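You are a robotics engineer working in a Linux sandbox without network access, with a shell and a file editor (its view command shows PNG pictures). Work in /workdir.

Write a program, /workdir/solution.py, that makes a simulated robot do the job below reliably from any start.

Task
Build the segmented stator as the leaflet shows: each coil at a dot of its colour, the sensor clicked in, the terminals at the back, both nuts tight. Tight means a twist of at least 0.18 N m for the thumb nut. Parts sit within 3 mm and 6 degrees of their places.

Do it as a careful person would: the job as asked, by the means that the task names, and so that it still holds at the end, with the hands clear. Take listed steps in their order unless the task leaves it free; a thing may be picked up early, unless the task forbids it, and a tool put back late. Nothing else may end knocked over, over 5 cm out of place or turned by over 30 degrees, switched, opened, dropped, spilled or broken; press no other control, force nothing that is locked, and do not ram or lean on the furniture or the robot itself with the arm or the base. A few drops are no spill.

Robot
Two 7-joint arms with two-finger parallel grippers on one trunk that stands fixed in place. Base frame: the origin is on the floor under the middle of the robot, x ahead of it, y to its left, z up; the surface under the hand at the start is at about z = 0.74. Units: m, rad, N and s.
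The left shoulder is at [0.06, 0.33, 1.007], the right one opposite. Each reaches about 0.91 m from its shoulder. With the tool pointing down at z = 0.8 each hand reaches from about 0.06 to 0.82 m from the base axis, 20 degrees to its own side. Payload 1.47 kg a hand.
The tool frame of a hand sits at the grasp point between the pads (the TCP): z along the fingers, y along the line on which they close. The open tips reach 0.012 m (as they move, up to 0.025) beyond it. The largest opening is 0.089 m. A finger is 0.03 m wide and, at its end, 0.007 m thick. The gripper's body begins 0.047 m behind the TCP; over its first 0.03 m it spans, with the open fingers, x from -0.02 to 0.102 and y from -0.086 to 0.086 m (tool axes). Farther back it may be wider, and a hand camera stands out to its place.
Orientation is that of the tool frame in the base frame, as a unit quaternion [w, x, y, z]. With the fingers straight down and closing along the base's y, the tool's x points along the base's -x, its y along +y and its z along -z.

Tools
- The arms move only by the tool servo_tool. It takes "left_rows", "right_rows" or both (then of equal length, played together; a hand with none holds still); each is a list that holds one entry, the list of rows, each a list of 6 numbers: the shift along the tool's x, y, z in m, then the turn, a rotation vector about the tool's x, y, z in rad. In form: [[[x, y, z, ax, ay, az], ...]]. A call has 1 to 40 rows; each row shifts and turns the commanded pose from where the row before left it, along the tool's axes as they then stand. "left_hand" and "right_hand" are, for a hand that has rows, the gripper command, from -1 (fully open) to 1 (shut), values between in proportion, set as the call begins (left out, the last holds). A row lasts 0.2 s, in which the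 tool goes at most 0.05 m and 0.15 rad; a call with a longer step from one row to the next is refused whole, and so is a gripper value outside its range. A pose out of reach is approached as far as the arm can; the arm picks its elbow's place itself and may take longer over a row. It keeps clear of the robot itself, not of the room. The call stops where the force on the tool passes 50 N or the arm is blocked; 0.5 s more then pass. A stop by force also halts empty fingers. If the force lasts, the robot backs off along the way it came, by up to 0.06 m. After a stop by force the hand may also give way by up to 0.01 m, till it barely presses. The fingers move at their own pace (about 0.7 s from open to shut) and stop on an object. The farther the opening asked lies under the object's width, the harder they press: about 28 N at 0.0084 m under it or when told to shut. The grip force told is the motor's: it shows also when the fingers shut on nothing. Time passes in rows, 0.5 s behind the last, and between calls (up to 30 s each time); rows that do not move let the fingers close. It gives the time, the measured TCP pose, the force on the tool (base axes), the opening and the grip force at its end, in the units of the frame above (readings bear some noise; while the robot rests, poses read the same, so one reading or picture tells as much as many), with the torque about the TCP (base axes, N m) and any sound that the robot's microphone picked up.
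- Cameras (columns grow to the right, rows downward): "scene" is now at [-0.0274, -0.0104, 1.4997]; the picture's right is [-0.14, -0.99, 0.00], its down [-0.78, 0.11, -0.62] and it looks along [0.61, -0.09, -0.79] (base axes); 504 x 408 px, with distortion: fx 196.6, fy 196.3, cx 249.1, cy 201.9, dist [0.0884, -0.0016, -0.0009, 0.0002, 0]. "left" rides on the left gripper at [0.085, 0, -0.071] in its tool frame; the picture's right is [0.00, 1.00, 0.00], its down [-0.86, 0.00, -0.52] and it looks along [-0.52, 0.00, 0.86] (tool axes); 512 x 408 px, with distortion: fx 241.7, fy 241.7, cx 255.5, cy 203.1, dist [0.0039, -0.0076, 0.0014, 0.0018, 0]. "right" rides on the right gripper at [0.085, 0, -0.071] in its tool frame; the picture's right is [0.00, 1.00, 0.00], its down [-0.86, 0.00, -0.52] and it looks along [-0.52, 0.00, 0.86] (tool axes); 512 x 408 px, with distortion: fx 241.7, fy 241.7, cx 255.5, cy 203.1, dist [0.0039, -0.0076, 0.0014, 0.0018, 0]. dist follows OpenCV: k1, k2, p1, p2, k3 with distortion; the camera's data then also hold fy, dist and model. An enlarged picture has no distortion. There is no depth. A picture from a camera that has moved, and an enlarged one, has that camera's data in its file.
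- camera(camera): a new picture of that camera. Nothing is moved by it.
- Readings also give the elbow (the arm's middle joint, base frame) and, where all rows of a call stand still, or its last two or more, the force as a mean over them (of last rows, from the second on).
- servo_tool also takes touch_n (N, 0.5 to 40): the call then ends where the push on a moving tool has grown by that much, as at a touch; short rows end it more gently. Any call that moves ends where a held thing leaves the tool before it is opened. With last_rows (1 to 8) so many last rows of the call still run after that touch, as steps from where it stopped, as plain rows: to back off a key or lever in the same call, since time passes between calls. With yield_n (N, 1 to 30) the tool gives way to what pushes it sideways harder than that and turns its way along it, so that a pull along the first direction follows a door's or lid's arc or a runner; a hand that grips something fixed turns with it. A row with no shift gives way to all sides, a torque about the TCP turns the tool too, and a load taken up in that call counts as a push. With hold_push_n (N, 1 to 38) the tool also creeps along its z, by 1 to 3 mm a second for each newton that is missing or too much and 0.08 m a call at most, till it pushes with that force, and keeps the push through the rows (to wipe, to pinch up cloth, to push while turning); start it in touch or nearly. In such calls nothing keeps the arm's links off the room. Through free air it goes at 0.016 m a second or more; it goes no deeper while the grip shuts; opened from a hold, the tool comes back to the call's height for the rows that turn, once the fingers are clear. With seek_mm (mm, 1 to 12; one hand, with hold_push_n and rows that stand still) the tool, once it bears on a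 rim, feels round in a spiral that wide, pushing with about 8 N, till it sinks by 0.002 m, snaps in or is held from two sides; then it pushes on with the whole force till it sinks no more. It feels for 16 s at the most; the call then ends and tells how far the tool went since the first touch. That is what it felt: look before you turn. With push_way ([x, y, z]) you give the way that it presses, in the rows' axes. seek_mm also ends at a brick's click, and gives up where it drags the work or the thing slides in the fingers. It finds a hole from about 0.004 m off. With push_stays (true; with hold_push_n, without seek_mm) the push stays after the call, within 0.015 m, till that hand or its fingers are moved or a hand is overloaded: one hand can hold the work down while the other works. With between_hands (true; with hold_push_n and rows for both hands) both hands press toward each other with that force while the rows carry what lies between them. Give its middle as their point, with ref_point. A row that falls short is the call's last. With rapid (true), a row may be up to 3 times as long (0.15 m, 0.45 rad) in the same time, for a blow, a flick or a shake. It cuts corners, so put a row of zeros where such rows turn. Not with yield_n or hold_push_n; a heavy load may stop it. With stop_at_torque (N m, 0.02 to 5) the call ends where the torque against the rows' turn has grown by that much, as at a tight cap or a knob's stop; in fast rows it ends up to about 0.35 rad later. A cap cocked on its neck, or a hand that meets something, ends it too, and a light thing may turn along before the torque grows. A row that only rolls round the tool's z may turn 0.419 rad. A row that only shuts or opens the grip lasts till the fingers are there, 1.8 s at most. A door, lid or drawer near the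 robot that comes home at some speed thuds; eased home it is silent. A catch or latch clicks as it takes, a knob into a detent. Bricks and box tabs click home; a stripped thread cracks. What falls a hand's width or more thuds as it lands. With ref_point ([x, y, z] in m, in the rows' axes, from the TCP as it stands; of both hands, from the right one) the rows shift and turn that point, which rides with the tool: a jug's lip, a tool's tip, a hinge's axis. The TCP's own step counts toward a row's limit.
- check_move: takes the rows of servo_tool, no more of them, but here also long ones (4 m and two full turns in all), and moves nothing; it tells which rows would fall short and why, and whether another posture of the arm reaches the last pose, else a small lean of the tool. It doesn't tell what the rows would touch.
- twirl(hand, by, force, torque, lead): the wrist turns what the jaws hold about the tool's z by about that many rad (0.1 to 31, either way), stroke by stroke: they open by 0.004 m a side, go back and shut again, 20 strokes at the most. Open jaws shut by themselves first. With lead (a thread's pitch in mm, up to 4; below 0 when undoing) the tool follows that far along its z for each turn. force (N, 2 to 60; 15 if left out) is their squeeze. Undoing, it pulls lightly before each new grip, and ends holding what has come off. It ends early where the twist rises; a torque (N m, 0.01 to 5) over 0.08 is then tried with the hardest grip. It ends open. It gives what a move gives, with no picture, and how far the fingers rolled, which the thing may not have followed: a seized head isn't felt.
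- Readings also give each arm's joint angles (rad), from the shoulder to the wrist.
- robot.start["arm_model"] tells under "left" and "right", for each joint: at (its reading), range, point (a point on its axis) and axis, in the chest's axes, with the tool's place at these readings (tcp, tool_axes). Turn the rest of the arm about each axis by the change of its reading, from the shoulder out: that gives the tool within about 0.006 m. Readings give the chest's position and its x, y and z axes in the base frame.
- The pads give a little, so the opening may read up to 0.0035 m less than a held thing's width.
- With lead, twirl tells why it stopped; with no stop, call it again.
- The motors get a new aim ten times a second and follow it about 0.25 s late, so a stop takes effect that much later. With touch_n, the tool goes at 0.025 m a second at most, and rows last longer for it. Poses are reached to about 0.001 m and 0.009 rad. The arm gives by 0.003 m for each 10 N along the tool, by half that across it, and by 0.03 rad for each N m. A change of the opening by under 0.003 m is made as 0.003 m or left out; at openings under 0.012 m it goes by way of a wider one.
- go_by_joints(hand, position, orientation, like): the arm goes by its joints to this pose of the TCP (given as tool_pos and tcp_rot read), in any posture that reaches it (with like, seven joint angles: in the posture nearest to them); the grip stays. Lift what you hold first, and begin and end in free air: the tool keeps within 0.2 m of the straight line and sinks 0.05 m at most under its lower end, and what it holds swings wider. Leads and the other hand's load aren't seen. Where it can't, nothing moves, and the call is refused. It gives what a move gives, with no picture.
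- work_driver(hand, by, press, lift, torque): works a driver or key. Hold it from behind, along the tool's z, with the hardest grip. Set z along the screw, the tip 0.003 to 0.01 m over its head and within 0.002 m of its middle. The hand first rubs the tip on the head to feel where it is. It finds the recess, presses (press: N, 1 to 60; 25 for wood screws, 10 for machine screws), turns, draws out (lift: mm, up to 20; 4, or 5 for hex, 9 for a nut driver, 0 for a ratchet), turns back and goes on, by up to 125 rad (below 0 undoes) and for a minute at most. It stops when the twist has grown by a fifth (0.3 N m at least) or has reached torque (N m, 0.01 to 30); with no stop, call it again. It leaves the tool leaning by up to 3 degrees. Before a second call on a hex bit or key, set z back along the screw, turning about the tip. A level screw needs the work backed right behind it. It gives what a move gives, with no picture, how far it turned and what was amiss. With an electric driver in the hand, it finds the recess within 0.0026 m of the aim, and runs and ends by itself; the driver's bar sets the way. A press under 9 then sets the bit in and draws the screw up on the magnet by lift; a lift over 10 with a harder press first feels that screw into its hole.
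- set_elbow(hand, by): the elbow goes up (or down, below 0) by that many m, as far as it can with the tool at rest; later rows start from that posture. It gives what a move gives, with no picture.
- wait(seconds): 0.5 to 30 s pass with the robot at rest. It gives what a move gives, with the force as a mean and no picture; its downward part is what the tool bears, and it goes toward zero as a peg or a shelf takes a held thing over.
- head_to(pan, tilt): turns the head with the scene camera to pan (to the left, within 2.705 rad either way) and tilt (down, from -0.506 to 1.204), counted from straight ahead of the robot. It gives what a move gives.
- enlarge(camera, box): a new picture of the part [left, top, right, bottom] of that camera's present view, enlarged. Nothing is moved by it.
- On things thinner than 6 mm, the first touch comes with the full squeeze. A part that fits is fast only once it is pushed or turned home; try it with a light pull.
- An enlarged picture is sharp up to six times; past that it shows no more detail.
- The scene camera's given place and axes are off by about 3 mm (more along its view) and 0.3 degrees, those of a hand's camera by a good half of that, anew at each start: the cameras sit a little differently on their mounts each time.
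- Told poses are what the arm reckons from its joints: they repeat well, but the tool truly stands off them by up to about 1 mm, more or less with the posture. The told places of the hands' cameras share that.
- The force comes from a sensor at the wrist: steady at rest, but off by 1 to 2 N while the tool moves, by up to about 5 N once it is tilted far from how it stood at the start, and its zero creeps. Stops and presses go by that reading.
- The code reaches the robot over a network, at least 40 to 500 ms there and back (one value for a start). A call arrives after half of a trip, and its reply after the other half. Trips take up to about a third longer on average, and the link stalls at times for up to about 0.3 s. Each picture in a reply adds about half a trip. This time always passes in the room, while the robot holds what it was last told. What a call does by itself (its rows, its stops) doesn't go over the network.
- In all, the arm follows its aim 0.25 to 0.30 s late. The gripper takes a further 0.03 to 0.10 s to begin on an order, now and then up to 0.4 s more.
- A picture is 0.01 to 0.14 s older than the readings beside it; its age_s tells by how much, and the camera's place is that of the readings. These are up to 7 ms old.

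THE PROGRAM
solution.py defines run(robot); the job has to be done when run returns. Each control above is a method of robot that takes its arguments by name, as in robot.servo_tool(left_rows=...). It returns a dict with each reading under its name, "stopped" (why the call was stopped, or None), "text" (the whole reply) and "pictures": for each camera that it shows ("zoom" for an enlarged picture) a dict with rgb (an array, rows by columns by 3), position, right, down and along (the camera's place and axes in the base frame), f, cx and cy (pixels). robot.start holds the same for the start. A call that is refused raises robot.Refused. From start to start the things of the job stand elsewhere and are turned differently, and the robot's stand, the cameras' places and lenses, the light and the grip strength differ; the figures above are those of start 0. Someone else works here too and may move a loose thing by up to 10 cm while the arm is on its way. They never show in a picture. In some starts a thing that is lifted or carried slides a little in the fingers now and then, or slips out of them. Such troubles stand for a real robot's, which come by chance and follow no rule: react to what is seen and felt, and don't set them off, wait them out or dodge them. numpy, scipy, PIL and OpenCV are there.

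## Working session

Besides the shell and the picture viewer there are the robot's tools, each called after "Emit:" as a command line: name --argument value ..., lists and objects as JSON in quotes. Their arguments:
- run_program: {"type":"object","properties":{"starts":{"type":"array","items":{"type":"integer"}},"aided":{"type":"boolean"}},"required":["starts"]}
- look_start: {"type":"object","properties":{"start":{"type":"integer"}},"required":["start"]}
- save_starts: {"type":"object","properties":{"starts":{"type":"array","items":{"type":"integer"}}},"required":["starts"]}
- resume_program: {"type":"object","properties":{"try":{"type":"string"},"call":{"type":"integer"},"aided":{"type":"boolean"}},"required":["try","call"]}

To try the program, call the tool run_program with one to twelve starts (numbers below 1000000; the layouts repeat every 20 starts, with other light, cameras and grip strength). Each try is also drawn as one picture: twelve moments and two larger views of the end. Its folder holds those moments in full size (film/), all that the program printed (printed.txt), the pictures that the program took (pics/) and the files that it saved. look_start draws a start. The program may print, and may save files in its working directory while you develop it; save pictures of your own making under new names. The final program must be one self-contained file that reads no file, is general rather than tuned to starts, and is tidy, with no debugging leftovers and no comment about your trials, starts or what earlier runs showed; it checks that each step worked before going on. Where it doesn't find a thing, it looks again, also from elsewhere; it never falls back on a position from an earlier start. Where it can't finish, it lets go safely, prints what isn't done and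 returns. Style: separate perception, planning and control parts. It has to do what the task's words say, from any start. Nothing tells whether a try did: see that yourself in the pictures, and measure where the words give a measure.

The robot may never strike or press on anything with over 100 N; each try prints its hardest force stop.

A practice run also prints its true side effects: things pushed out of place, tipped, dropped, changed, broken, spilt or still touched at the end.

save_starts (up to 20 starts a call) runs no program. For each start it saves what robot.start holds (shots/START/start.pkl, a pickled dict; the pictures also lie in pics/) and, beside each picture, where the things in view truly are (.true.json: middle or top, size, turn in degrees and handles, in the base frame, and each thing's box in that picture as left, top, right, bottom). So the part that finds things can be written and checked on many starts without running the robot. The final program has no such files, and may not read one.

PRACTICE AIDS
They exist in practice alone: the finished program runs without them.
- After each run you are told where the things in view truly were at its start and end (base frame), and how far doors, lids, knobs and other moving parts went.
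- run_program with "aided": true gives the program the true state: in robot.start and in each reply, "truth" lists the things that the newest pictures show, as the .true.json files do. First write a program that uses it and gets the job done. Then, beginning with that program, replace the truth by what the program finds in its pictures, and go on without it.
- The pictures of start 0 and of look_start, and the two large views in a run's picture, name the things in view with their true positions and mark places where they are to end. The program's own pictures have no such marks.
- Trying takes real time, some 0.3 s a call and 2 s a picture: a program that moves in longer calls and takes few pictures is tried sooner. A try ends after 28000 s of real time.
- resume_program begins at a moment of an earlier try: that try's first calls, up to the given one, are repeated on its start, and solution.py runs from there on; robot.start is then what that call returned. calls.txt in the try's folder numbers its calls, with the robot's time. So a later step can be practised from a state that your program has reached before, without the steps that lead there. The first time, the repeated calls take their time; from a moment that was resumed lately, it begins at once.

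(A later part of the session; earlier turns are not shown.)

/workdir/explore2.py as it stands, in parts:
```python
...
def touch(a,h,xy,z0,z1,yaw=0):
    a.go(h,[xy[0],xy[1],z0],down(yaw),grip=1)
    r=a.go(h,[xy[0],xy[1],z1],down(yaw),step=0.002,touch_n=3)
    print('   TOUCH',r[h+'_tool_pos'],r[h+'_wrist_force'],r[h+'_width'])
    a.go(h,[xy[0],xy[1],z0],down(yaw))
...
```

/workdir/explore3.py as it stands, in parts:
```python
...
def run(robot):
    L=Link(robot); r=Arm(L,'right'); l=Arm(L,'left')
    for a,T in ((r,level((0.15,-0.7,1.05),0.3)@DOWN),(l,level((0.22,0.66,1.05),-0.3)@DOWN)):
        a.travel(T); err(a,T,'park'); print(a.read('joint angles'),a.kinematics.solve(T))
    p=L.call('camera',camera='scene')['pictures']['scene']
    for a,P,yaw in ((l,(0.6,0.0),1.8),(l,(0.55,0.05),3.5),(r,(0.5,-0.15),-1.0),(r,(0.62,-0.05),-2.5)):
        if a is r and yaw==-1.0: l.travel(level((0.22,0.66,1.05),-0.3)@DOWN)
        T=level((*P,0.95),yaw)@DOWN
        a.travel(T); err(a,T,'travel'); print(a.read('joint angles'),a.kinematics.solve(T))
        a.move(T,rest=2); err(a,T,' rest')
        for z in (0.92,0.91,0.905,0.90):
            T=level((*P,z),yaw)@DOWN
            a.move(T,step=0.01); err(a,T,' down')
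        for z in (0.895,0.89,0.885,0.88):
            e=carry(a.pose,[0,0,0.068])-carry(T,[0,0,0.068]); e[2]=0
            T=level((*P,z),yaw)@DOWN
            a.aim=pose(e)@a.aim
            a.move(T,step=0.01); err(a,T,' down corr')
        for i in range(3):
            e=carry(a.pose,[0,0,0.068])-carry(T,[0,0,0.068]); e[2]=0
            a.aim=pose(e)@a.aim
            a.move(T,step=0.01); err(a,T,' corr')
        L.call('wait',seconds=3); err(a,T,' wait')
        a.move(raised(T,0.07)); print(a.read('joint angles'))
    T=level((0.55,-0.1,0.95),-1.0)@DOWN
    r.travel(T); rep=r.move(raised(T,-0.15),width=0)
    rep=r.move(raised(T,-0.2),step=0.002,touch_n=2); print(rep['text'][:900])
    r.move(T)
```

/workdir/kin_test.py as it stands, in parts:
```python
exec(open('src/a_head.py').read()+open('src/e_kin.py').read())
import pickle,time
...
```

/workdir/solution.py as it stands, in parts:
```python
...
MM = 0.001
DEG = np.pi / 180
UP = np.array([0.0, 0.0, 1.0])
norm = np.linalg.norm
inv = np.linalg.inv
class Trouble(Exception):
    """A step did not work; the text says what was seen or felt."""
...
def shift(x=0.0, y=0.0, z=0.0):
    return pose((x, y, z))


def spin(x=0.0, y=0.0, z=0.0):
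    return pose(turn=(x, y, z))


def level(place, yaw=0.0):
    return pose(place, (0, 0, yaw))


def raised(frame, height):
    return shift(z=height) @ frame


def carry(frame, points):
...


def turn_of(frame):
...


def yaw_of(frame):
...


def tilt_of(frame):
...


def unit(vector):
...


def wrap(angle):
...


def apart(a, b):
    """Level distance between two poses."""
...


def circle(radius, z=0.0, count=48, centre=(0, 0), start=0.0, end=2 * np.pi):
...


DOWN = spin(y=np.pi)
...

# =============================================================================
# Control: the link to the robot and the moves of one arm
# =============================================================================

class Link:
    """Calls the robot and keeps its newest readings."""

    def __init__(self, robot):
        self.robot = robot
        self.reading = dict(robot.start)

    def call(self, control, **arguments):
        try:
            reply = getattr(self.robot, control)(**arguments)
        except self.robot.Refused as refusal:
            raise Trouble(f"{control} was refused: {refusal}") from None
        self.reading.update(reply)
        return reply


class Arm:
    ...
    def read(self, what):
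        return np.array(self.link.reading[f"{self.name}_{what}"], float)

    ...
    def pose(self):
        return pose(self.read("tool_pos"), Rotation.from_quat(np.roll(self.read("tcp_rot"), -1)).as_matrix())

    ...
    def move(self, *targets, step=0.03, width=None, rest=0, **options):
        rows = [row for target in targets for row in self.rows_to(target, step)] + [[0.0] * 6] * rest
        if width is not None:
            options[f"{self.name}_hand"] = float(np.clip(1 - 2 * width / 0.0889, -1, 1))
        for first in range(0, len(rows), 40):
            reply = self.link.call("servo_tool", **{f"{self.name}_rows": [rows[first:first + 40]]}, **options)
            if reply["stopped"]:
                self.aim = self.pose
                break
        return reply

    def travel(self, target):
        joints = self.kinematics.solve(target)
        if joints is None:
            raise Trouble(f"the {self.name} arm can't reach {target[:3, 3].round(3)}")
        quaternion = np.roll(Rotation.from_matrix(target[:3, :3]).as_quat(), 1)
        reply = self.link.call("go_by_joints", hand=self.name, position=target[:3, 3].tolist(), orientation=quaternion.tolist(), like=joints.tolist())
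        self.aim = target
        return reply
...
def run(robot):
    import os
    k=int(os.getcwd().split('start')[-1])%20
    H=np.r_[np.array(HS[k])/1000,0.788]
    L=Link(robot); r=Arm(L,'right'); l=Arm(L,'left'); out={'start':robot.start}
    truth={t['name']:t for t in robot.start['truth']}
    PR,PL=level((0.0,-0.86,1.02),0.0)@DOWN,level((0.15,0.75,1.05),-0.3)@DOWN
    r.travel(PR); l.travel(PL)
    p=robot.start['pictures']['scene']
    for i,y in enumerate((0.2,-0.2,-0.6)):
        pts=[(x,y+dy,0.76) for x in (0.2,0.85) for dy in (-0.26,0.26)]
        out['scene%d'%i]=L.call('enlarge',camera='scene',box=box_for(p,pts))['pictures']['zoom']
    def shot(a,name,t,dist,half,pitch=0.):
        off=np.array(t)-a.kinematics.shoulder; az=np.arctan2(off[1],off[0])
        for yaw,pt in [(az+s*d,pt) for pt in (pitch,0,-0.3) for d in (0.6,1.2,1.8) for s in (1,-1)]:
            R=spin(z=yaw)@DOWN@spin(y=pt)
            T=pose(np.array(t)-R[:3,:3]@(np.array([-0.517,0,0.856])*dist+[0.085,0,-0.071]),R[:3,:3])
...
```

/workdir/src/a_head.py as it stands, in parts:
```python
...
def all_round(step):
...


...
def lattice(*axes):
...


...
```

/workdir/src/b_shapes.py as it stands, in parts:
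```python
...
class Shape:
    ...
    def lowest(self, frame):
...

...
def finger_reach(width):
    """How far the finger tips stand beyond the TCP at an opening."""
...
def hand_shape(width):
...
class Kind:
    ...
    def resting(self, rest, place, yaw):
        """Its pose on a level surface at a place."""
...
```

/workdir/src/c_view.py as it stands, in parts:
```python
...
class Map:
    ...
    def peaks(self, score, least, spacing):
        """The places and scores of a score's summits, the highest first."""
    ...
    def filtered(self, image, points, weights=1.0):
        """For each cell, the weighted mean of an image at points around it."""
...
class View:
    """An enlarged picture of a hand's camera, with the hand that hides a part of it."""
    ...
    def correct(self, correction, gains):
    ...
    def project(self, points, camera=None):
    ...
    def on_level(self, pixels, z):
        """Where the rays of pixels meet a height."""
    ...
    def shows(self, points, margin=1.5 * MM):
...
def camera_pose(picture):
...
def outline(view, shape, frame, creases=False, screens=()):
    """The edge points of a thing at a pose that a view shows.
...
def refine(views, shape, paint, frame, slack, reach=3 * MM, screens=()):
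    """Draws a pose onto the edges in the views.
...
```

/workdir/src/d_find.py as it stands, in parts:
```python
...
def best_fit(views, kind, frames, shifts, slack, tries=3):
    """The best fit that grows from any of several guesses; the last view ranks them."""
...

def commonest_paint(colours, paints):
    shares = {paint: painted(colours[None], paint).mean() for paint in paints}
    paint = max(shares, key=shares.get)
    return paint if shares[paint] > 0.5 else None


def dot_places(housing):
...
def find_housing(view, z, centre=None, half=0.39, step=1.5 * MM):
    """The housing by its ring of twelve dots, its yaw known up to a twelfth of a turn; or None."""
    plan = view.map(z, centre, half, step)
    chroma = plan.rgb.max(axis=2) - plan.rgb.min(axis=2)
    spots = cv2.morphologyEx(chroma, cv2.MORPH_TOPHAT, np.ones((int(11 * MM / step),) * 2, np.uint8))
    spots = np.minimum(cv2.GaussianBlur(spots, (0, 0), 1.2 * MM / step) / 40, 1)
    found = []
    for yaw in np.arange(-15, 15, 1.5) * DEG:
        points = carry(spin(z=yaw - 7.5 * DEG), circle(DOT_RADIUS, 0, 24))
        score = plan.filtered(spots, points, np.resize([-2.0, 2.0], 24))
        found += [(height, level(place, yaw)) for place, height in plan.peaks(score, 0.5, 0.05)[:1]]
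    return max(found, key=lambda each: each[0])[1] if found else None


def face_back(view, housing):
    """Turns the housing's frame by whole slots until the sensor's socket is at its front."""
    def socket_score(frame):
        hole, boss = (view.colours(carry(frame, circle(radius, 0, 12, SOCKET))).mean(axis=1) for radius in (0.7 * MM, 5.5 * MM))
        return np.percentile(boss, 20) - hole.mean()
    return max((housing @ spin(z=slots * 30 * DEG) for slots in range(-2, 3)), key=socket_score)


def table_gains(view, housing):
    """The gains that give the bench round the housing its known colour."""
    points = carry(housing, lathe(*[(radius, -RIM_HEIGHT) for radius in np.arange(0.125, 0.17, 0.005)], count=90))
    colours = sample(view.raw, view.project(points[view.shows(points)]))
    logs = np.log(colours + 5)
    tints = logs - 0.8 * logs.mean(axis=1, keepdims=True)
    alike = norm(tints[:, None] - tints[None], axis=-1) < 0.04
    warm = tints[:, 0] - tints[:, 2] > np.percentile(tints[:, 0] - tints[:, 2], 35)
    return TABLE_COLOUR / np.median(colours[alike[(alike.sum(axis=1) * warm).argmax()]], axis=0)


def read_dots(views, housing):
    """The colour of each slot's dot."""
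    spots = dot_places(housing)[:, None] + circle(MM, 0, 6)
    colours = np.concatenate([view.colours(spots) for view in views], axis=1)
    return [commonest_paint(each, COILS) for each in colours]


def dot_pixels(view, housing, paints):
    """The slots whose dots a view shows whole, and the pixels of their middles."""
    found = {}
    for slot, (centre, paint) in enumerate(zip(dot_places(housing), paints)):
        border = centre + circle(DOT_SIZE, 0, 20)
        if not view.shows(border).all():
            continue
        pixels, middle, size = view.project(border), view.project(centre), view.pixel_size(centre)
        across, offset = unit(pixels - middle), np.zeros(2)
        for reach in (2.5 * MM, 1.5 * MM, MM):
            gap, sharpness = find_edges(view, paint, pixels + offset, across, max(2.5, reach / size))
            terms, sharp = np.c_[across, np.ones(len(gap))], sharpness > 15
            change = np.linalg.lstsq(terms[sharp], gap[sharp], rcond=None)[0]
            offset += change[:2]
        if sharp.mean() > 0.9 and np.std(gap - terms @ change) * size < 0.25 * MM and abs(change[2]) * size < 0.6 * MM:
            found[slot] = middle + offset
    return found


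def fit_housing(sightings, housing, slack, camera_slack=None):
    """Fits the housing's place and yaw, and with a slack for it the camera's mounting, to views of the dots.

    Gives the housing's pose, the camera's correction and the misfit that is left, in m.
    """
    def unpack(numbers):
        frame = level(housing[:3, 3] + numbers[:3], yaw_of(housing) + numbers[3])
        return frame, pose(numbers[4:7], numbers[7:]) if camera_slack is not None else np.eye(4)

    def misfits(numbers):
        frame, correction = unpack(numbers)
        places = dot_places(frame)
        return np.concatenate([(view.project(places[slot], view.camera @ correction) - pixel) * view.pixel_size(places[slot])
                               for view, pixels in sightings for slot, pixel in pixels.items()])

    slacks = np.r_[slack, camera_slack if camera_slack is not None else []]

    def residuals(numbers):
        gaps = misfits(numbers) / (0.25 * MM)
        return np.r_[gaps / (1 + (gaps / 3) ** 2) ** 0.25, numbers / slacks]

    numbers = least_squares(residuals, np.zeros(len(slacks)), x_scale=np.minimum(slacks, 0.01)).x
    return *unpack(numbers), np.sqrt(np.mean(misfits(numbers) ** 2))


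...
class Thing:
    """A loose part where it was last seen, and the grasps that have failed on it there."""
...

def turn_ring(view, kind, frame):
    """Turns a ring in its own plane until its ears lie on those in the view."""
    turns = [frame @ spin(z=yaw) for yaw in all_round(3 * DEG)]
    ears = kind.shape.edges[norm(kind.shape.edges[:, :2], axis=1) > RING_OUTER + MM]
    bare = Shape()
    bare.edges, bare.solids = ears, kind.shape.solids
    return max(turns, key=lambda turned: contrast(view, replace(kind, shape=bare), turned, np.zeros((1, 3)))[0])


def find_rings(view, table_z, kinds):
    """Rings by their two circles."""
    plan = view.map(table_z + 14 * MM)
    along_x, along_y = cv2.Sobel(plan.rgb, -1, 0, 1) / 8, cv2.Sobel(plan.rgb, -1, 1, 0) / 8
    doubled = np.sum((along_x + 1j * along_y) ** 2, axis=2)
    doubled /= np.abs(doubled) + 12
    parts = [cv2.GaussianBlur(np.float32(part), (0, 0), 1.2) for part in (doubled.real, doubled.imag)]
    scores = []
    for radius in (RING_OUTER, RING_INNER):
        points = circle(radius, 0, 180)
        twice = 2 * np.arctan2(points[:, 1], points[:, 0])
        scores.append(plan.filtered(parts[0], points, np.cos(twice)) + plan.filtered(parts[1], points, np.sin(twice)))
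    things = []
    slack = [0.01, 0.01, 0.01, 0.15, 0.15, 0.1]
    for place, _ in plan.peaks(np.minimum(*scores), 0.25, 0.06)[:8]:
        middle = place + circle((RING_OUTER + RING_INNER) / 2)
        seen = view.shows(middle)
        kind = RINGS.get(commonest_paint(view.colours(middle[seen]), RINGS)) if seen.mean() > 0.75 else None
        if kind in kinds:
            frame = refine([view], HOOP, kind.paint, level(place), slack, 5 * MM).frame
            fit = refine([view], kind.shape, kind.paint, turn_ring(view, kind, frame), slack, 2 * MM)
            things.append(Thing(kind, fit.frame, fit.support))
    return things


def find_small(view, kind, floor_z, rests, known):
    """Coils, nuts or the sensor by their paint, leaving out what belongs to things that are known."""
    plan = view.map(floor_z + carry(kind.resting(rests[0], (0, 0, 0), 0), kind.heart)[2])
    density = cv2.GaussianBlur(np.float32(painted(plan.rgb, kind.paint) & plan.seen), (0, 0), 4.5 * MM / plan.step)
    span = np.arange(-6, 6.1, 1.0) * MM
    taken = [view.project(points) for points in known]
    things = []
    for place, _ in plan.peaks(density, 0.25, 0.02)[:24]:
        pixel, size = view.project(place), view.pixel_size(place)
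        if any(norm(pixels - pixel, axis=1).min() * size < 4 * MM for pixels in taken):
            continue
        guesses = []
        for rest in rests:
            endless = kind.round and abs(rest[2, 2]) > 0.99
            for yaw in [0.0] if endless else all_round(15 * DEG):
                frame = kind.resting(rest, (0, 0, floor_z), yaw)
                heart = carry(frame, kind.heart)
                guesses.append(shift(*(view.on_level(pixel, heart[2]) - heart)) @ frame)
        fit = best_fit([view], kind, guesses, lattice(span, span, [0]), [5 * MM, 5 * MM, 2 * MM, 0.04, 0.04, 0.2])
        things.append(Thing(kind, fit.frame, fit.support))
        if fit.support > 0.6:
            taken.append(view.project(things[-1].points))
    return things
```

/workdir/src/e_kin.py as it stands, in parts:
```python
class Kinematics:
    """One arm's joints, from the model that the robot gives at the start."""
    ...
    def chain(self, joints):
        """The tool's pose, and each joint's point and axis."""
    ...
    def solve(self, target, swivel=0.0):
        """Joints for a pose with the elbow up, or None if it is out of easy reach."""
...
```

View /workdir/my/a.png

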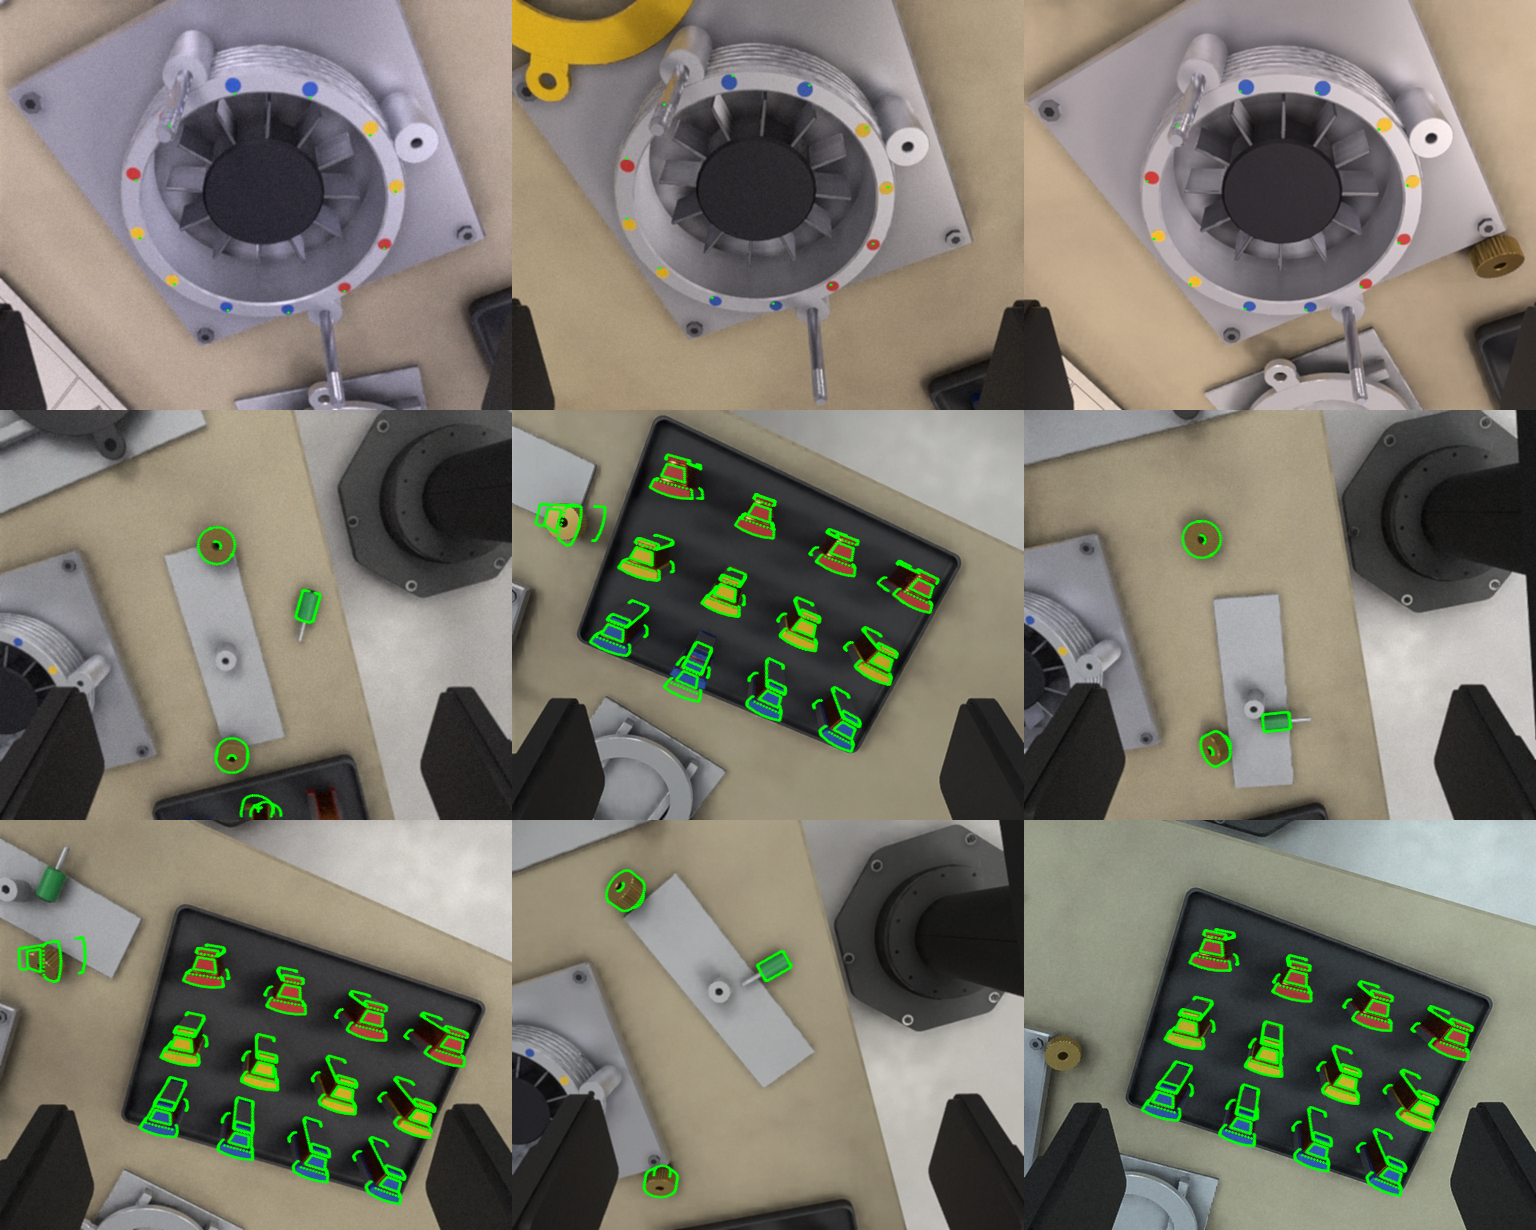

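```bash
cd /workdir && python - <<'E'
s=open('src/d_find.py').read()
s=s.replace("spots = np.minimum(cv2.GaussianBlur(spots, (0, 0), 1.2 * MM / step) / 40, 1)","spots = cv2.GaussianBlur(np.clip(spots / 40 - 0.3, 0, 1), (0, 0), 1.5 * MM / step)")
s=s.replace("plan.peaks(score, 0.5, 0.05)[:1]]","plan.peaks(score, 0.35, 0.05)[:1]]")
s=s.replace("span = np.arange(-6, 6.1, 1.0) * MM","span = np.arange(-8, 8.1, 1.0) * MM")
s+='''

def locate(views, thing):
    """A thing's exact pose from close views, starting from where it was seen."""
    kind, frame = thing.kind, thing.frame
    span = np.arange(-5, 5.1, 0.7) * MM
    shifts = lattice(span, span, [0])
    if kind in RINGS.values():
        return refine(views, kind.shape, kind.paint, frame, [0.01, 0.01, 0.01, 0.15, 0.15, 0.15], 5 * MM)
    turns = [frame[:3, :3]]
    if kind.round:
        turns += [(spin(z=yaw) @ rest)[:3, :3] for rest in kind.rests for yaw in all_round(30 * DEG)[:1 if abs(rest[2, 2]) > 0.99 else None]]
    pixel = views[-1].project(frame[:3, 3])
    guesses = [pose(views[-1].on_level(pixel, frame[2, 3] + rise), turn) for turn in turns for rise in (0, 4 * MM, -4 * MM, 8 * MM)]
    return best_fit(views, kind, guesses, shifts, [5 * MM] * 3 + [0.2] * 3, 5)


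def locate_held(view, kind, expected):
    """A held thing's pose; it may have slid along the pads or turned between them."""
    fit = refine([view], kind.shape, kind.paint, expected, [1.5 * MM] * 3 + [0.02] * 3, 2 * MM)
    if fit.support > 0.7:
        return fit
    pads = view.tool @ shift(z=20 * MM)
    guesses = [pads @ spin(y=angle) @ inv(pads) @ expected for angle in np.arange(-30, 31, 3) * DEG]
    span = np.arange(-10, 10.1, 0.7) * MM
    guesses = [shift(*view.tool[:3, 2] * slide) @ guess for guess in guesses for slide in (0, 4 * MM, 8 * MM)]
    other = best_fit([view], kind, guesses, span[:, None] * view.tool[:3, 0], [4 * MM] * 3 + [0.1] * 3)
    return other if other.support > fit.support + 0.05 else fit


def find_post(views, table_z, near):
    """The sensor's holder, a grey post with a dark hole, if it stands near a place."""
    scores = []
    for view in views:
        plan = view.map(table_z + POST_HEIGHT, near, 0.06, 0.5 * MM)
        grey = np.log(plan.rgb.min(axis=2) + 10)
        sectors = [plan.filtered(grey, circle(5 * MM, 0, 5, (0, 0), angle, angle + np.pi / 3)) for angle in all_round(np.pi / 3)]
        dark = np.log(plan.rgb.max(axis=2) + 10)
        scores.append(cv2.dilate(np.min(sectors, axis=0) - plan.filtered(dark, circle(MM, 0, 8)), np.ones((5, 5))))
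    summits = plan.peaks(cv2.GaussianBlur(np.min(scores, axis=0), (0, 0), 2), 0.4, 0.02)
    return level(summits[0][0]) if summits else None


class Bench:
    """What is known of the bench: the housing, the parts in it, the loose things and the bare places."""

    def __init__(self):
        self.housing = None
        self.dots = []
        self.seated = []
        self.things = []
        self.post = None
        self.cells = lattice(np.arange(0.1, 0.95, 0.005), np.arange(-0.9, 0.7, 0.005), [0]).reshape(170, 320, 3)
        self.bare = np.zeros(self.cells.shape[:2], bool)

    @property
    def table_z(self):
        return self.housing[2, 3] - RIM_HEIGHT

    def fixed_points(self):
        parts = [carry(frame, kind.shape.points) for kind, frame in self.seated]
        return carry(self.housing, np.vstack([HOUSING.points] + parts))

    def obstacles(self, without=None):
        points = [self.fixed_points()] + [thing.points for thing in self.things if thing is not without]
        return np.vstack(points + ([] if self.post is None else [carry(self.post, POST.points)]))

    def loose(self, kind):
        return [thing for thing in self.things if thing.kind is kind]

    def missing(self, kind):
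        return kind.count - len(self.loose(kind)) - sum(each is kind for each, _ in self.seated)

    def forget(self, thing):
        self.things = [each for each in self.things if each is not thing]

    def add(self, thing):
        """Keeps a sighting if it is good, in place of a poorer one of the same thing or of one too many."""
        if thing.support < 0.55 or apart(thing.frame, self.housing) > 0.85:
            return
        rivals = [each for each in self.loose(thing.kind) if apart(each.frame, thing.frame) < 0.018]
        if not rivals and self.missing(thing.kind) <= 0:
            rivals = self.loose(thing.kind)
            if not rivals:
                return
        if rivals:
            weakest = min(rivals, key=lambda each: each.support)
            if weakest.support >= thing.support:
                return
            self.forget(weakest)
        self.things.append(thing)

    def search(self, view, kinds, fallen=False):
        """Adds the things of some kinds that a view shows; coils are looked for upright unless one has fallen."""
        rings = [kind for kind in kinds if kind in RINGS.values()]
        for thing in find_rings(view, self.table_z, rings) if rings else []:
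            if apart(thing.frame, self.housing) > 0.02:
                self.add(thing)
        for kind in [kind for kind in kinds if kind not in rings]:
            built = self.fixed_points()
            known = [built[norm(built[:, :2] - self.housing[:2, 3], axis=1) < 0.062]]
            known += [thing.points for thing in self.things if thing.kind is not kind or fallen]
            rests = kind.rests if fallen or kind.round else kind.rests[:1]
            for thing in find_small(view, kind, self.table_z + 3 * MM, rests, known):
                self.add(thing)

    def note_bare(self, view):
        places = (self.cells + self.table_z * UP).reshape(-1, 3)
        seen = view.shows(places, 4 * MM) & (norm(places[:, :2] - view.eye[:2], axis=1) < 0.35)
        shades = np.log((view.colours(places[seen][None])[0] + 5) / (TABLE_COLOUR + 5))
        self.bare.reshape(-1)[seen] = (np.ptp(shades, axis=1) < 0.12) & (np.abs(shades.mean(axis=1)) < 0.4)
'''
open('src/d_find.py','w').write(s)

s=open('src/e_kin.py').read()
s='''

# =============================================================================
# Planning: reach, room for the hand, grasps and places to put things down
# =============================================================================
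'''+s[1:]
s+='''
    def reaches(self, *targets):
        return all(self.solve(target) is not None for target in targets)

    def way_between(self, start, end):
        """Poses along a swing of the joints between two poses, at an evenly changing height."""
        first, last = self.solve(start), self.solve(end)
        if first is None or last is None:
            return [end]
        length = max(norm(end[:3, 3] - start[:3, 3]) / 0.032, np.abs(last - first)[[0, 4, 5, 6]].max() / 0.12)
        count = int(length) + 2
        steps = np.minimum(1, np.minimum(np.arange(1, count + 1), np.arange(count, 0, -1)) / 2)
        poses = []
        for share in (np.cumsum(steps) / steps.sum())[:-1]:
            frame = self.chain(first + share * (last - first))[0]
            frame[2, 3] = start[2, 3] + share * (end[2, 3] - start[2, 3])
            poses.append(frame)
        return poses + [end]
'''
open('src/e_kin.py','w').write(s)
E
cat > src/f_plan.py <<'E'


CRUISE = 115 * MM
RELEASE = 5 * MM


def clearance(tool, width, points):
    """About how far the hand at a pose keeps from some points."""
    local = carry(inv(tool), points)
    hand = hand_shape(round(width, 4))
    local = local[np.all((local > hand.corners.min(axis=0) - 0.01) & (local < hand.corners.max(axis=0) + 0.01), axis=1)]
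    if not len(local):
        return 0.01
    return min((local @ planes[:, :3].T + planes[:, 3]).max(axis=1).min() for planes in hand.solids)


def hand_bottom(tool, width):
    return carry(tool, hand_shape(round(width, 4)).corners)[:, 2].min()


def crowding(room):
    return max(0.0, 4 * MM - room) / (1.5 * MM)


@dataclass
class Seat:
    """The poses that a thing may end in, how far over them it first meets anything, and how far it may be dropped."""
    frames: list
    entry: float = 0.0
    drop: float = 0.0
    final: bool = True


@dataclass(eq=False)
class Held:
    """A thing in a hand."""
    kind: Kind
    in_tool: np.ndarray
    width: float


@dataclass
class Plan:
    """Which arm takes a thing how, and where it brings it."""
    arm: str
    grasp: Grasp
    opening: float
    seat: Seat
    cost: float


class Planner:
    def __init__(self, bench, kinematics):
        self.bench, self.kinematics = bench, kinematics

    def cruising(self, tool, width, held=None):
        """The pose over a tool's pose in which the hand and its load pass over everything."""
        bottom = hand_bottom(tool, width)
        if held:
            bottom = min(bottom, held.kind.shape.lowest(tool @ held.in_tool))
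        return raised(tool, max(0.0, self.bench.table_z + CRUISE - bottom))

    def picks(self, thing):
        """The grasps that have room at a thing where it lies, each with its opening and cost."""
        points = self.bench.obstacles(without=thing)
        points = points[norm(points - thing.frame[:3, 3], axis=1) < 0.3]
        for grasp in thing.kind.grasps:
            tool = thing.frame @ grasp.tool
            if tool[2, 2] > -0.5 or hand_bottom(tool, grasp.width) < self.bench.table_z + 0.6 * MM:
                continue
            cost = grasp.cost + 4 * sum(norm(tool[:3, 3] - place) < 12 * MM for place in thing.failed)
            for spare, dislike in ((14 * MM, 0), (6 * MM, 1.5)):
                room = min(clearance(raised(tool, 2 * MM), grasp.width + spare, points), clearance(tool, grasp.width, points) + 2 * MM)
                if room > 2 * MM:
                    yield grasp, grasp.width + spare, cost + dislike + crowding(room)
                    break

    def release_height(self, tool, width, drop, points):
        """How far over a pose the hand has to let go for want of room, and its cost; or None."""
        for height in np.arange(0, drop + 0.1 * MM, 0.5 * MM):
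            above = raised(tool, height)
            if hand_bottom(above, width) < self.bench.table_z + 0.6 * MM or clearance(above, width, points) < 0.7 * MM:
                continue
            room = clearance(raised(above, 3 * MM), width + RELEASE, points)
            if room > 1.5 * MM:
                return height, crowding(room) + height / (8 * MM)
        return None

    def placings(self, arm, held, seat, without=None):
        """The ways to bring a held thing to a seat: the thing's pose, the height to let go at, and the cost."""
        points = self.bench.obstacles(without)
        points = points[norm(points - seat.frames[0][:3, 3], axis=1) < 0.3]
        for frame in seat.frames:
            tool = frame @ inv(held.in_tool)
            if tool[2, 2] < -0.5 and self.kinematics[arm].reaches(tool, self.cruising(tool, held.width, held)):
                release = self.release_height(tool, held.width, seat.drop, points)
                if release:
                    yield frame, *release

    def direct(self, thing, seats, arms, picks=None):
        """The best plan that brings a thing to one of some seats in one grasp, or None; the first arm is liked best."""
        best = None
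        for grasp, opening, cost in sorted(picks or self.picks(thing), key=lambda pick: pick[2]):
            tool = thing.frame @ grasp.tool
            held = Held(thing.kind, inv(grasp.tool), grasp.width)
            for order, arm in enumerate(arms):
                if best and cost + 3 * order >= best.cost - 0.2:
                    continue
                if not self.kinematics[arm].reaches(tool, self.cruising(tool, opening)):
                    continue
                for seat in seats:
                    for _, _, more in self.placings(arm, held, seat, thing):
                        if best is None or cost + 3 * order + more < best.cost:
                            best = Plan(arm, grasp, opening, seat, cost + 3 * order + more)
        return best

    def free_spots(self, kind, without=None):
        """Bare places of the bench with room for a thing and the fingers, those near the housing first."""
        bench = self.bench
        free = bench.bare.copy()
        cells = np.round((bench.obstacles(without)[:, :2] - bench.cells[0, 0, :2]) / 0.005).astype(int)
        free[tuple(cells[np.all((cells >= 0) & (cells < free.shape), axis=1)].T)] = False
        room = ndimage.distance_transform_edt(free) * 0.005
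        size = norm(kind.shape.points, axis=1).max()
        cost = norm(bench.cells - bench.housing[:3, 3] * (1, 1, 0) + 0.1 * X, axis=2) - 3 * np.minimum(room, size + 0.03)
        cost[(room < size + 0.005) | (bench.cells[..., 0] > bench.housing[0, 3] + 0.1)] = np.inf
        spots = []
        while np.isfinite(cost).any() and len(spots) < 6:
            spots.append(bench.cells[np.unravel_index(cost.argmin(), cost.shape)] + bench.table_z * UP)
            cost[norm(bench.cells[..., :2] - spots[-1][:2], axis=2) < 0.07] = np.inf
        return spots

    def plan(self, thing, seat, arms):
        """A plan to a seat, or else to a bare place from which the next grasp can get there."""
        picks = list(self.picks(thing))
        plan = self.direct(thing, [seat], arms, picks) if picks else None
        if plan or not picks:
            return plan
        kind = thing.kind
        for spot in self.free_spots(kind, thing):
            frames = [kind.resting(kind.rests[0], spot, yaw) for yaw in all_round(30 * DEG)]
            frames = [frame for frame in frames if self.direct(replace(thing, frame=frame, failed=[]), [seat], arms)]
            plan = self.direct(thing, [Seat(frames, drop=2 * MM, final=False)], arms, picks) if frames else None
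            if plan:
                return plan
        return None

    def viewpoints(self, arm, mount, point, distance, pitches):
        """Poses in reach from which a hand's camera looks at a point, the likeliest first."""
        kinematics = self.kinematics[arm]
        azimuth = np.arctan2(*(point - kinematics.shoulder)[1::-1])
        for pitch, turn in itertools.product(pitches, (1.6, -1.6, 0.7, -0.7, 2.4, -2.4, 3.1)):
            tool = spin(z=azimuth + turn) @ DOWN @ spin(y=pitch)
            tool[:3, 3] = point - carry(tool @ mount, distance * UP)
            tool = raised(tool, max(0.0, ROUGH_TABLE_Z + CRUISE + 0.01 - hand_bottom(tool, 0.088)))
            behind = self.bench.housing is not None and tool[0, 3] > self.bench.housing[0, 3] + 0.09
            if not behind and kinematics.reaches(tool):
                yield tool

    def calibration_poses(self, arm, mount, count):
        """Views of the housing that differ as much as the arm's reach allows."""
        point = self.bench.housing[:3, 3]
        poses = [tool for distance, pitches in ((0.19, (0.0, 0.3)), (0.27, (0.5, 0.0, -0.25)))
                 for tool in self.viewpoints(arm, mount, point, distance, pitches)]
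        chosen = poses[:1]
        while 0 < len(chosen) < min(count, len(poses)):
            chosen.append(max(poses, key=lambda tool: min(norm(turn_of(inv(tool) @ each)) + 6 * abs(tool[2, 3] - each[2, 3]) for each in chosen)))
        return sorted(chosen, key=lambda tool: self.kinematics[arm].solve(tool)[6])
E
cat > src/g_ctrl.py <<'E'


# =============================================================================
# Control: the link to the robot, and the moves and the camera of one arm
# =============================================================================

WIDE_OPEN = 0.0888


class Link:
    """Calls the robot and keeps its newest readings."""

    def __init__(self, robot):
        self.robot = robot
        self.reading = dict(robot.start)

    def call(self, control, **arguments):
        try:
            reply = getattr(self.robot, control)(**arguments)
        except self.robot.Refused as refusal:
            raise Trouble(f"{control} was refused: {refusal}") from None
        self.reading.update(reply)
        return reply


class Arm:
    """`aim` is the pose last commanded, from which the robot counts its rows."""

    def __init__(self, link, name):
        self.link, self.name = link, name
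        self.kinematics = Kinematics(link.reading, name)
        self.lens = link.reading["pictures"][name]
        self.mount = inv(self.pose) @ camera_pose(self.lens)
        self.correction, self.gains = np.eye(4), np.ones(3)
        self.housing = None
        self.aim = self.pose
        self.held = None

    def read(self, what):
        return np.array(self.link.reading[f"{self.name}_{what}"], float)

    @property
    def pose(self):
        return pose(self.read("tool_pos"), Rotation.from_quat(np.roll(self.read("tcp_rot"), -1)).as_matrix())

    @property
    def width(self):
        return float(np.clip(self.read("width"), 0, WIDE_OPEN))

    def rows_to(self, target, step):
        change = inv(self.aim) @ target
        turn = turn_of(change)
        count = int(max(1, np.ceil(norm(change[:3, 3]) / step), np.ceil(norm(turn) / 0.145)))
        rows = [np.r_[change[:3, 3] @ spin(*(turn * i / count))[:3, :3], turn] / count for i in range(count)]
        self.aim = target
        return [row.tolist() for row in rows]

    def move(self, *targets, step=0.03, width=None, rest=0, **options):
        """Goes straight from pose to pose, and gives why it stopped short, or None."""
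        rows = [row for target in targets for row in self.rows_to(target, step)] + [[0.0] * 6] * rest
        if width is not None:
            options[f"{self.name}_hand"] = float(np.clip(1 - 2 * width / WIDE_OPEN, -1, 1))
        for first in range(0, len(rows), 40):
            reply = self.link.call("servo_tool", **{f"{self.name}_rows": [rows[first:first + 40]]}, **options)
            if reply["stopped"]:
                self.aim = self.pose
                return reply["stopped"]
        return None

    def go(self, *targets, **options):
        """A move that has to arrive."""
        stopped = self.move(*targets, **options)
        if stopped:
            raise Trouble(f"the {self.name} hand was stopped: {stopped}")

    def set_fingers(self, width):
        self.move(width=width, rest=1)

    def feel(self, target, force):
        """Goes slowly toward a pose until something pushes back, and gives the height that is left."""
        self.move(target, step=4 * MM, touch_n=force)
        return self.pose[2, 3] - target[2, 3]

    def swing(self, target, width=None):
        """Goes through free air, rolling the wrist the way that it can."""
        self.go(*self.kinematics.way_between(self.aim, target), step=0.048, width=width)
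        if norm(self.pose[:3, 3] - target[:3, 3]) > 4 * MM or norm(turn_of(inv(self.pose) @ target)) > 0.05:
            raise Trouble(f"the {self.name} hand did not get to {target[:3, 3].round(3)}")

    def repose(self, target):
        """Goes by the joints, ending with the elbow up."""
        joints = self.kinematics.solve(target)
        if joints is None:
            raise Trouble(f"the {self.name} hand can't reach {target[:3, 3].round(3)}")
        quaternion = np.roll(Rotation.from_matrix(target[:3, :3]).as_quat(), 1)
        reply = self.link.call("go_by_joints", hand=self.name, position=target[:3, 3].tolist(),
                               orientation=quaternion.tolist(), like=joints.tolist())
        self.aim = self.pose if reply["stopped"] else target

    def look(self, points=None, margin=0.0):
        """An enlarged picture that takes in some points, or all that the camera sees."""
        middle = np.array([self.lens["cx"], self.lens["cy"]])
        limit = np.array(self.lens["rgb"].shape[1::-1]) - 4
        low, high = np.array([4, 4]), limit
        if points is not None:
            local = carry(inv(self.pose @ self.mount), points)
            depth = np.maximum(local[:, 2:], 0.03)
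            pixels, spare = middle + self.lens["f"] * local[:, :2] / depth, self.lens["f"] * margin / depth
            low, high = np.clip((pixels - spare).min(axis=0), 4, limit), np.clip((pixels + spare).max(axis=0), 4, limit)
            half = np.minimum(max(45, *((high - low) / (2, 1.6))) * np.array([1, 0.8]), (limit - 4) / 2)
            centre = np.clip((low + high) / 2, 4 + half, limit - half)
            low, high = centre - half, centre + half
        reply = self.link.call("enlarge", camera=self.name, box=[int(round(side)) for side in (*low, *high)])
        return View(reply["pictures"]["zoom"], self.mount, self.width, self.correction, self.gains)
E
cat > src/h_job.py <<'E'


# =============================================================================
# The job
# =============================================================================

PARKS = {"left": level((0.25, 0.66, 1.08), -0.3) @ DOWN, "right": level((0.25, -0.66, 1.08), 0.3) @ DOWN}
ALL_KINDS = [*RINGS.values(), *COILS.values(), SENSOR, NUT]


class Builder:
    def __init__(self, robot):
        self.link = Link(robot)
        self.arms = {name: Arm(self.link, name) for name in ("right", "left")}
        self.bench = Bench()
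        self.planner = Planner(self.bench, {name: arm.kinematics for name, arm in self.arms.items()})
        self.arm = self.arms["right"]

    # ----- getting about

    def arm_names(self):
        return sorted(self.arms, key=lambda name: name != self.arm.name)

    def rise(self):
        """Lifts the hand, and what it holds, straight up over everything."""
        arm = self.arm
        if self.bench.housing is not None:
            above = self.planner.cruising(arm.aim, arm.width, arm.held)
            if above[2, 3] > arm.aim[2, 3] + 2 * MM:
                arm.go(above)

    def go_to(self, target, width=None):
        self.rise()
        self.arm.swing(target, width)

    def use(self, name):
        """Makes an arm the one at work, with the other one out of its way."""
        if self.arm.name != name:
            self.go_to(PARKS[self.arm.name], WIDE_OPEN)
            self.arm = self.arms[name]
        if self.arm.housing is not None:
            self.bench.housing = self.arm.housing

    def overlook(self, point, distance=0.3, choice=0):
        """A wide view of a point from over it, by whichever arm gets there; or None."""
        for pitches in ((0.54, 0.25), (0.0, -0.3)):
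            for name in self.arm_names():
                arm = self.arms[name]
                poses = list(self.planner.viewpoints(name, arm.mount, point, distance, pitches))
                if poses and (arm.housing is not None or name == self.arm.name):
                    self.use(name)
                    self.go_to(poses[choice % len(poses)], WIDE_OPEN)
                    return arm.look()
        return None

    # ----- getting to know the bench

    def find_the_housing(self):
        rim_z = ROUGH_TABLE_Z + RIM_HEIGHT
        for choice, x, y in itertools.product(range(2), (0.52, 0.36, 0.68), (-0.12, -0.4, 0.15)):
            view = self.overlook(np.array([x, y, rim_z]), 0.32, choice)
            self.bench.housing = view and find_housing(view, rim_z)
            if self.bench.housing is not None:
                return
        raise Trouble("the housing was not found")

    def touch_housing(self):
        """The rim's height by a light touch on the mandrel, or None if that is out of reach."""
        arm, top = self.arm, carry(self.bench.housing, MANDREL_TOP * UP)
        for yaw in arm.kinematics.nearest_yaws(arm.aim):
            tool = level(top + finger_reach(0) * UP, yaw) @ DOWN
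            if arm.kinematics.reaches(tool, self.planner.cruising(tool, 0)):
                self.go_to(self.planner.cruising(tool, 0), 0)
                arm.go(raised(tool, 12 * MM))
                left = arm.feel(raised(tool, -8 * MM), 3)
                return self.bench.housing[2, 3] + left - 8 * MM if left > MM else None
        return None

    def calibrate(self):
        """Finds the housing as the arm at work reckons it, and how its camera sits and sees colours."""
        arm, bench = self.arm, self.bench
        views, rough = [], []
        for tool in self.planner.calibration_poses(arm.name, arm.mount, 6):
            self.go_to(tool, WIDE_OPEN)
            view = arm.look(carry(bench.housing, circle(0.075)), 0.01)
            frame = find_housing(view, bench.housing[2, 3], bench.housing[:3, 3], 0.085, 0.7 * MM)
            if frame is not None:
                views.append(view)
                rough.append(level(frame[:3, 3], yaw_of(bench.housing) + wrap(12 * (yaw_of(frame) - yaw_of(bench.housing))) / 12))
        if len(views) < 2:
            raise Trouble(f"the {arm.name} camera did not see the housing's dots")
        arm.gains = table_gains(arm.look(), bench.housing)
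        for view in views:
            view.correct(np.eye(4), arm.gains)
        if not bench.dots:
            back = face_back(views, rough)
            rough = [frame @ back for frame in rough]
            bench.dots = read_dots(views, rough)
        sightings = [(view, dot_pixels(view, frame, bench.dots)) for view, frame in zip(views, rough)]
        bench.housing = level(np.r_[np.mean(rough, axis=0)[:2, 3], bench.housing[2, 3]], yaw_of(rough[0]))
        rim_z = self.touch_housing()
        start = raised(bench.housing, 0 if rim_z is None else rim_z - bench.housing[2, 3])
        slack = [0.01, 0.01, 1.0 * MM if rim_z is None else 0.1 * MM, 0.1]
        arm.housing, arm.correction, misfit = fit_housing(sightings, start, slack, [1.5 * MM] * 3 + [0.003] * 3)
        log("cal", arm.name, arm.housing[:3, 3], yaw_of(arm.housing) / DEG, rim_z, arm.correction[:3, 3] / MM, turn_of(arm.correction) / DEG, arm.gains, misfit / MM, [len(p) for _, p in sightings], bench.dots)
        if misfit > 1.0 * MM:
            raise Trouble(f"the {arm.name} camera's views of the housing don't agree")
        bench.housing = arm.housing

    def survey(self, offsets, kinds):
        for offset in offsets:
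            view = self.overlook(carry(self.bench.housing, (*offset, -RIM_HEIGHT)))
            if view:
                self.bench.note_bare(view)
                self.bench.search(view, kinds)

    def prepare(self):
        self.arms["left"].repose(PARKS["left"])
        self.arms["right"].repose(level((0.36, -0.2, 1.06), -0.6) @ DOWN)
        self.find_the_housing()
        self.calibrate()
        self.survey([(0.0, -0.25), (0.0, -0.5), (-0.17, -0.5), (-0.17, -0.25), (-0.17, 0.0)], ALL_KINDS)
        self.use("left")
        self.calibrate()
        self.survey([(0.0, 0.22), (-0.16, 0.26)], ALL_KINDS)
        for t in self.bench.things: log(t.kind.name, t.frame, t.support)

    def find(self, kind, near=None):
        """Looks for a thing of a kind until one more is known: round a place first, then all over the bench."""
        bench = self.bench
        known = len(bench.loose(kind))
        points = [] if near is None else [(near + (x, y, 0)) for x, y in ((0, 0), (0, 0.12), (0, -0.12), (-0.1, 0), (0.1, 0))]
        points += [carry(bench.housing, (x, y, 0)) for y in (0.3, 0.05, -0.2, -0.45) for x in (-0.2, 0.02)]
        for choice, point in enumerate(points):
            view = self.overlook(np.r_[point[:2], bench.table_z], 0.27, choice % 3)
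            if view:
                bench.note_bare(view)
                bench.search(view, [kind], fallen=True)
            if len(bench.loose(kind)) > known:
                return
        raise Trouble(f"no {kind.name} was found")

    # ----- taking a thing and putting it down

    def choose(self, things, seat):
        for thing in things:
            plan = self.planner.plan(thing, seat, self.arm_names())
            if plan:
                return thing, plan
        raise Trouble(f"no hand has room to take the {things[0].kind.name}")

    def inspect(self, thing, plan):
        """Looks at a thing from beside and from over its grasp; tells whether it is still there."""
        arm, bench = self.arm, self.bench
        over = self.planner.cruising(thing.frame @ plan.grasp.tool, plan.opening)
        inward = unit((arm.kinematics.shoulder - over[:3, 3]) * (1, 1, 0))
        asides = [shift(*(0.07 * carry(spin(z=turn), inward) + 0.01 * UP)) @ over for turn in (0, 1.6, -1.6, 3.1)]
        views = []
        for tool in [tool for tool in asides if arm.kinematics.reaches(tool)][:1] + [over]:
            self.go_to(tool, plan.opening)
            views.append(arm.look(thing.points, 0.02))
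        fit = locate(views, thing)
        log("seen", thing.kind.name, fit.frame, fit.support, (fit.frame[:3, 3] - thing.frame[:3, 3]) / MM)
        thing.frame, thing.support = upright_first(thing.kind, fit.frame), fit.support
        if thing.kind.round:
            post = find_post(views, bench.table_z, thing.frame[:3, 3])
            log("post", post)
            bench.post = bench.post if post is None else post
        return fit.support > 0.5

    def grip(self, thing, plan):
        arm, kind = self.arm, thing.kind
        tool = thing.frame @ plan.grasp.tool
        self.go_to(self.planner.cruising(tool, plan.opening), plan.opening)
        arm.go(raised(tool, max(0.015, self.bench.table_z + 0.066 - hand_bottom(tool, plan.opening))))
        left = arm.feel(tool, 4)
        thing.failed.append(tool[:3, 3])
        if left > 2.5 * MM:
            raise Trouble(f"the fingers met something {left / MM:.0f} mm over their place at the {kind.name}")
        if left > 0.6 * MM:
            arm.go(raised(arm.aim, 0.5 * MM))
        arm.set_fingers(0)
        log("grip", kind.name, arm.name, plan.grasp.cost, plan.cost, "left", left / MM, "width", arm.width / MM, arm.read("wrist_force"), arm.read("joint angles"))
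        if not -4.5 * MM < arm.width - plan.grasp.width < 2.5 * MM:
            width = arm.width
            arm.set_fingers(plan.opening)
            raise Trouble(f"the fingers closed to {width / MM:.0f} mm at the {kind.name}")
        in_tool = inv(arm.pose) @ thing.frame
        in_tool[1, 3] = inv(plan.grasp.tool)[1, 3]
        arm.held = Held(kind, in_tool, plan.grasp.width)
        self.bench.forget(thing)
        arm.go(raised(arm.aim, 8 * MM), self.planner.cruising(arm.aim, arm.width, arm.held))

    def pick(self, kind, seat):
        """Takes a loose thing of a kind, and gives the seat that it can be brought to in this grasp."""
        if not self.bench.loose(kind):
            self.find(kind)
        things = sorted(self.bench.loose(kind), key=lambda thing: len(thing.failed) + apart(thing.frame, self.bench.housing))
        thing, plan = self.choose(things, seat)
        self.use(plan.arm)
        was = thing.frame[:3, 3]
        if not self.inspect(thing, plan):
            self.bench.forget(thing)
            self.find(kind, was)
            raise Trouble(f"the {kind.name} was no longer where it had been")
        thing, plan = self.choose([thing], seat)
        self.use(plan.arm)
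        self.grip(thing, plan)
        return plan.seat

    def placing(self, seat):
        """The best pose for the held thing in a seat, and the height over it to let go at."""
        arm = self.arm
        roll = arm.read("joint angles")[6]
        ways = [(cost + 0.2 * abs(arm.kinematics.solve(frame @ inv(arm.held.in_tool))[6] - roll), height, frame)
                for frame, height, cost in self.planner.placings(arm.name, arm.held, seat)]
        if not ways:
            raise Trouble(f"the {arm.held.kind.name} can't be put in place as it is held")
        _, height, frame = min(ways, key=lambda way: way[0])
        return frame, height

    def sight(self, final):
        """Measures how the thing sits in the hand, and gives the shift of the housing as seen from here."""
        arm, bench, held = self.arm, self.bench, self.arm.held
        points = carry(arm.pose @ held.in_tool, held.kind.shape.points)
        view = arm.look(np.vstack([points, dot_places(bench.housing)]) if final else points, 0.008)
        fit = locate_held(view, held.kind, view.tool @ held.in_tool)
        change = inv(view.tool) @ fit.frame @ inv(held.in_tool)
        log("held", fit.support, ((inv(view.tool) @ fit.frame)[:3, 3] - held.in_tool[:3, 3]) / MM, turn_of(change) / DEG, arm.width / MM, arm.read("joint angles"))
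        if fit.support < 0.4:
            raise Trouble(f"the {held.kind.name} is not seen between the fingers")
        held.in_tool = inv(view.tool) @ fit.frame
        pixels = dot_pixels(view, bench.housing, bench.dots) if final else {}
        if len(pixels) < 3:
            return np.eye(4)
        seen, _, misfit = fit_housing([(view, pixels)], bench.housing, [0.6 * MM, 0.6 * MM, 0.3 * MM, 0.004])
        log("dots", len(pixels), (seen - bench.housing)[:3, 3] / MM, (yaw_of(seen) - yaw_of(bench.housing)) / DEG, misfit / MM)
        return seen @ inv(bench.housing) if misfit < 0.5 * MM else np.eye(4)

    def put(self, seat):
        """Lowers the held thing into a seat and lets go; gives its pose there."""
        arm, held = self.arm, self.arm.held
        frame, height = self.placing(seat)
        tool = frame @ inv(held.in_tool)
        self.go_to(self.planner.cruising(tool, held.width, held))
        arm.go(raised(tool, seat.entry + 12 * MM))
        offset = self.sight(seat.final)
        frame, height = self.placing(seat)
        for x, y in ((0, 0), (1, 0), (-1, 0), (0, 1), (0, -1)):
            tool = offset @ frame @ shift(0.8 * MM * x, 0.8 * MM * y) @ inv(held.in_tool)
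            arm.go(raised(tool, seat.entry + 4 * MM))
            left = arm.feel(raised(tool, height - (0.0 if height else 1.0 * MM)), 5)
            log("put", (x, y), "height", height / MM, "left", left / MM, arm.read("wrist_force"), (arm.pose - tool)[:2, 3] / MM)
            if left < 3 * MM:
                break
        else:
            raise Trouble(f"the {held.kind.name} stops {left / MM:.0f} mm short of its place")
        arm.set_fingers(held.width + RELEASE)
        arm.held = None
        return frame

    def install(self, kind, seat):
        """Brings a thing of a kind to a seat, by way of the bench if need be."""
        for _ in range(6):
            target = self.pick(kind, seat())
            frame = self.put(seat() if target.final else target)
            if target.final:
                self.bench.seated.append((kind, inv(self.bench.housing) @ frame))
                return frame
            self.bench.things.append(Thing(kind, frame, 1.0))
        raise Trouble(f"the {kind.name} is not in place")

    def press(self, point, force, beyond):
        """Presses down on a point with the shut fingers, and gives how far over it they ended."""
        arm = self.arm
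        points = self.bench.obstacles()
        points = points[points[:, 2] > point[2] + MM]
        tools = [level(point + finger_reach(0) * UP, yaw) @ DOWN for yaw in arm.kinematics.nearest_yaws(arm.aim)]
        tool = next(tool for tool in tools if arm.kinematics.reaches(tool) and clearance(tool, 0, points) > 2 * MM)
        above = raised(tool, 18 * MM)
        arm.go(raised(arm.aim, max(0, above[2, 3] - arm.aim[2, 3]) + 5 * MM))
        if norm(turn_of(inv(arm.aim) @ tool)) > 0.1:
            self.go_to(self.planner.cruising(tool, 0), 0)
        arm.go(above, width=0, rest=2)
        left = arm.feel(raised(tool, -beyond), force) - beyond
        log("press", left / MM, arm.read("wrist_force"), self.link.reading["text"][:0])
        return left

    # ----- the leaflet's steps

    def fit_coil(self, slot):
        kind = COILS[self.bench.dots[slot]]
        in_housing = spin(z=SLOT_ANGLES[slot]) @ shift(COIL_RADIUS, 0, SLOT_FLOOR + COIL_HALF)
        frame = self.install(kind, lambda: Seat([self.bench.housing @ in_housing], 2 * COIL_HALF, kind.drop))
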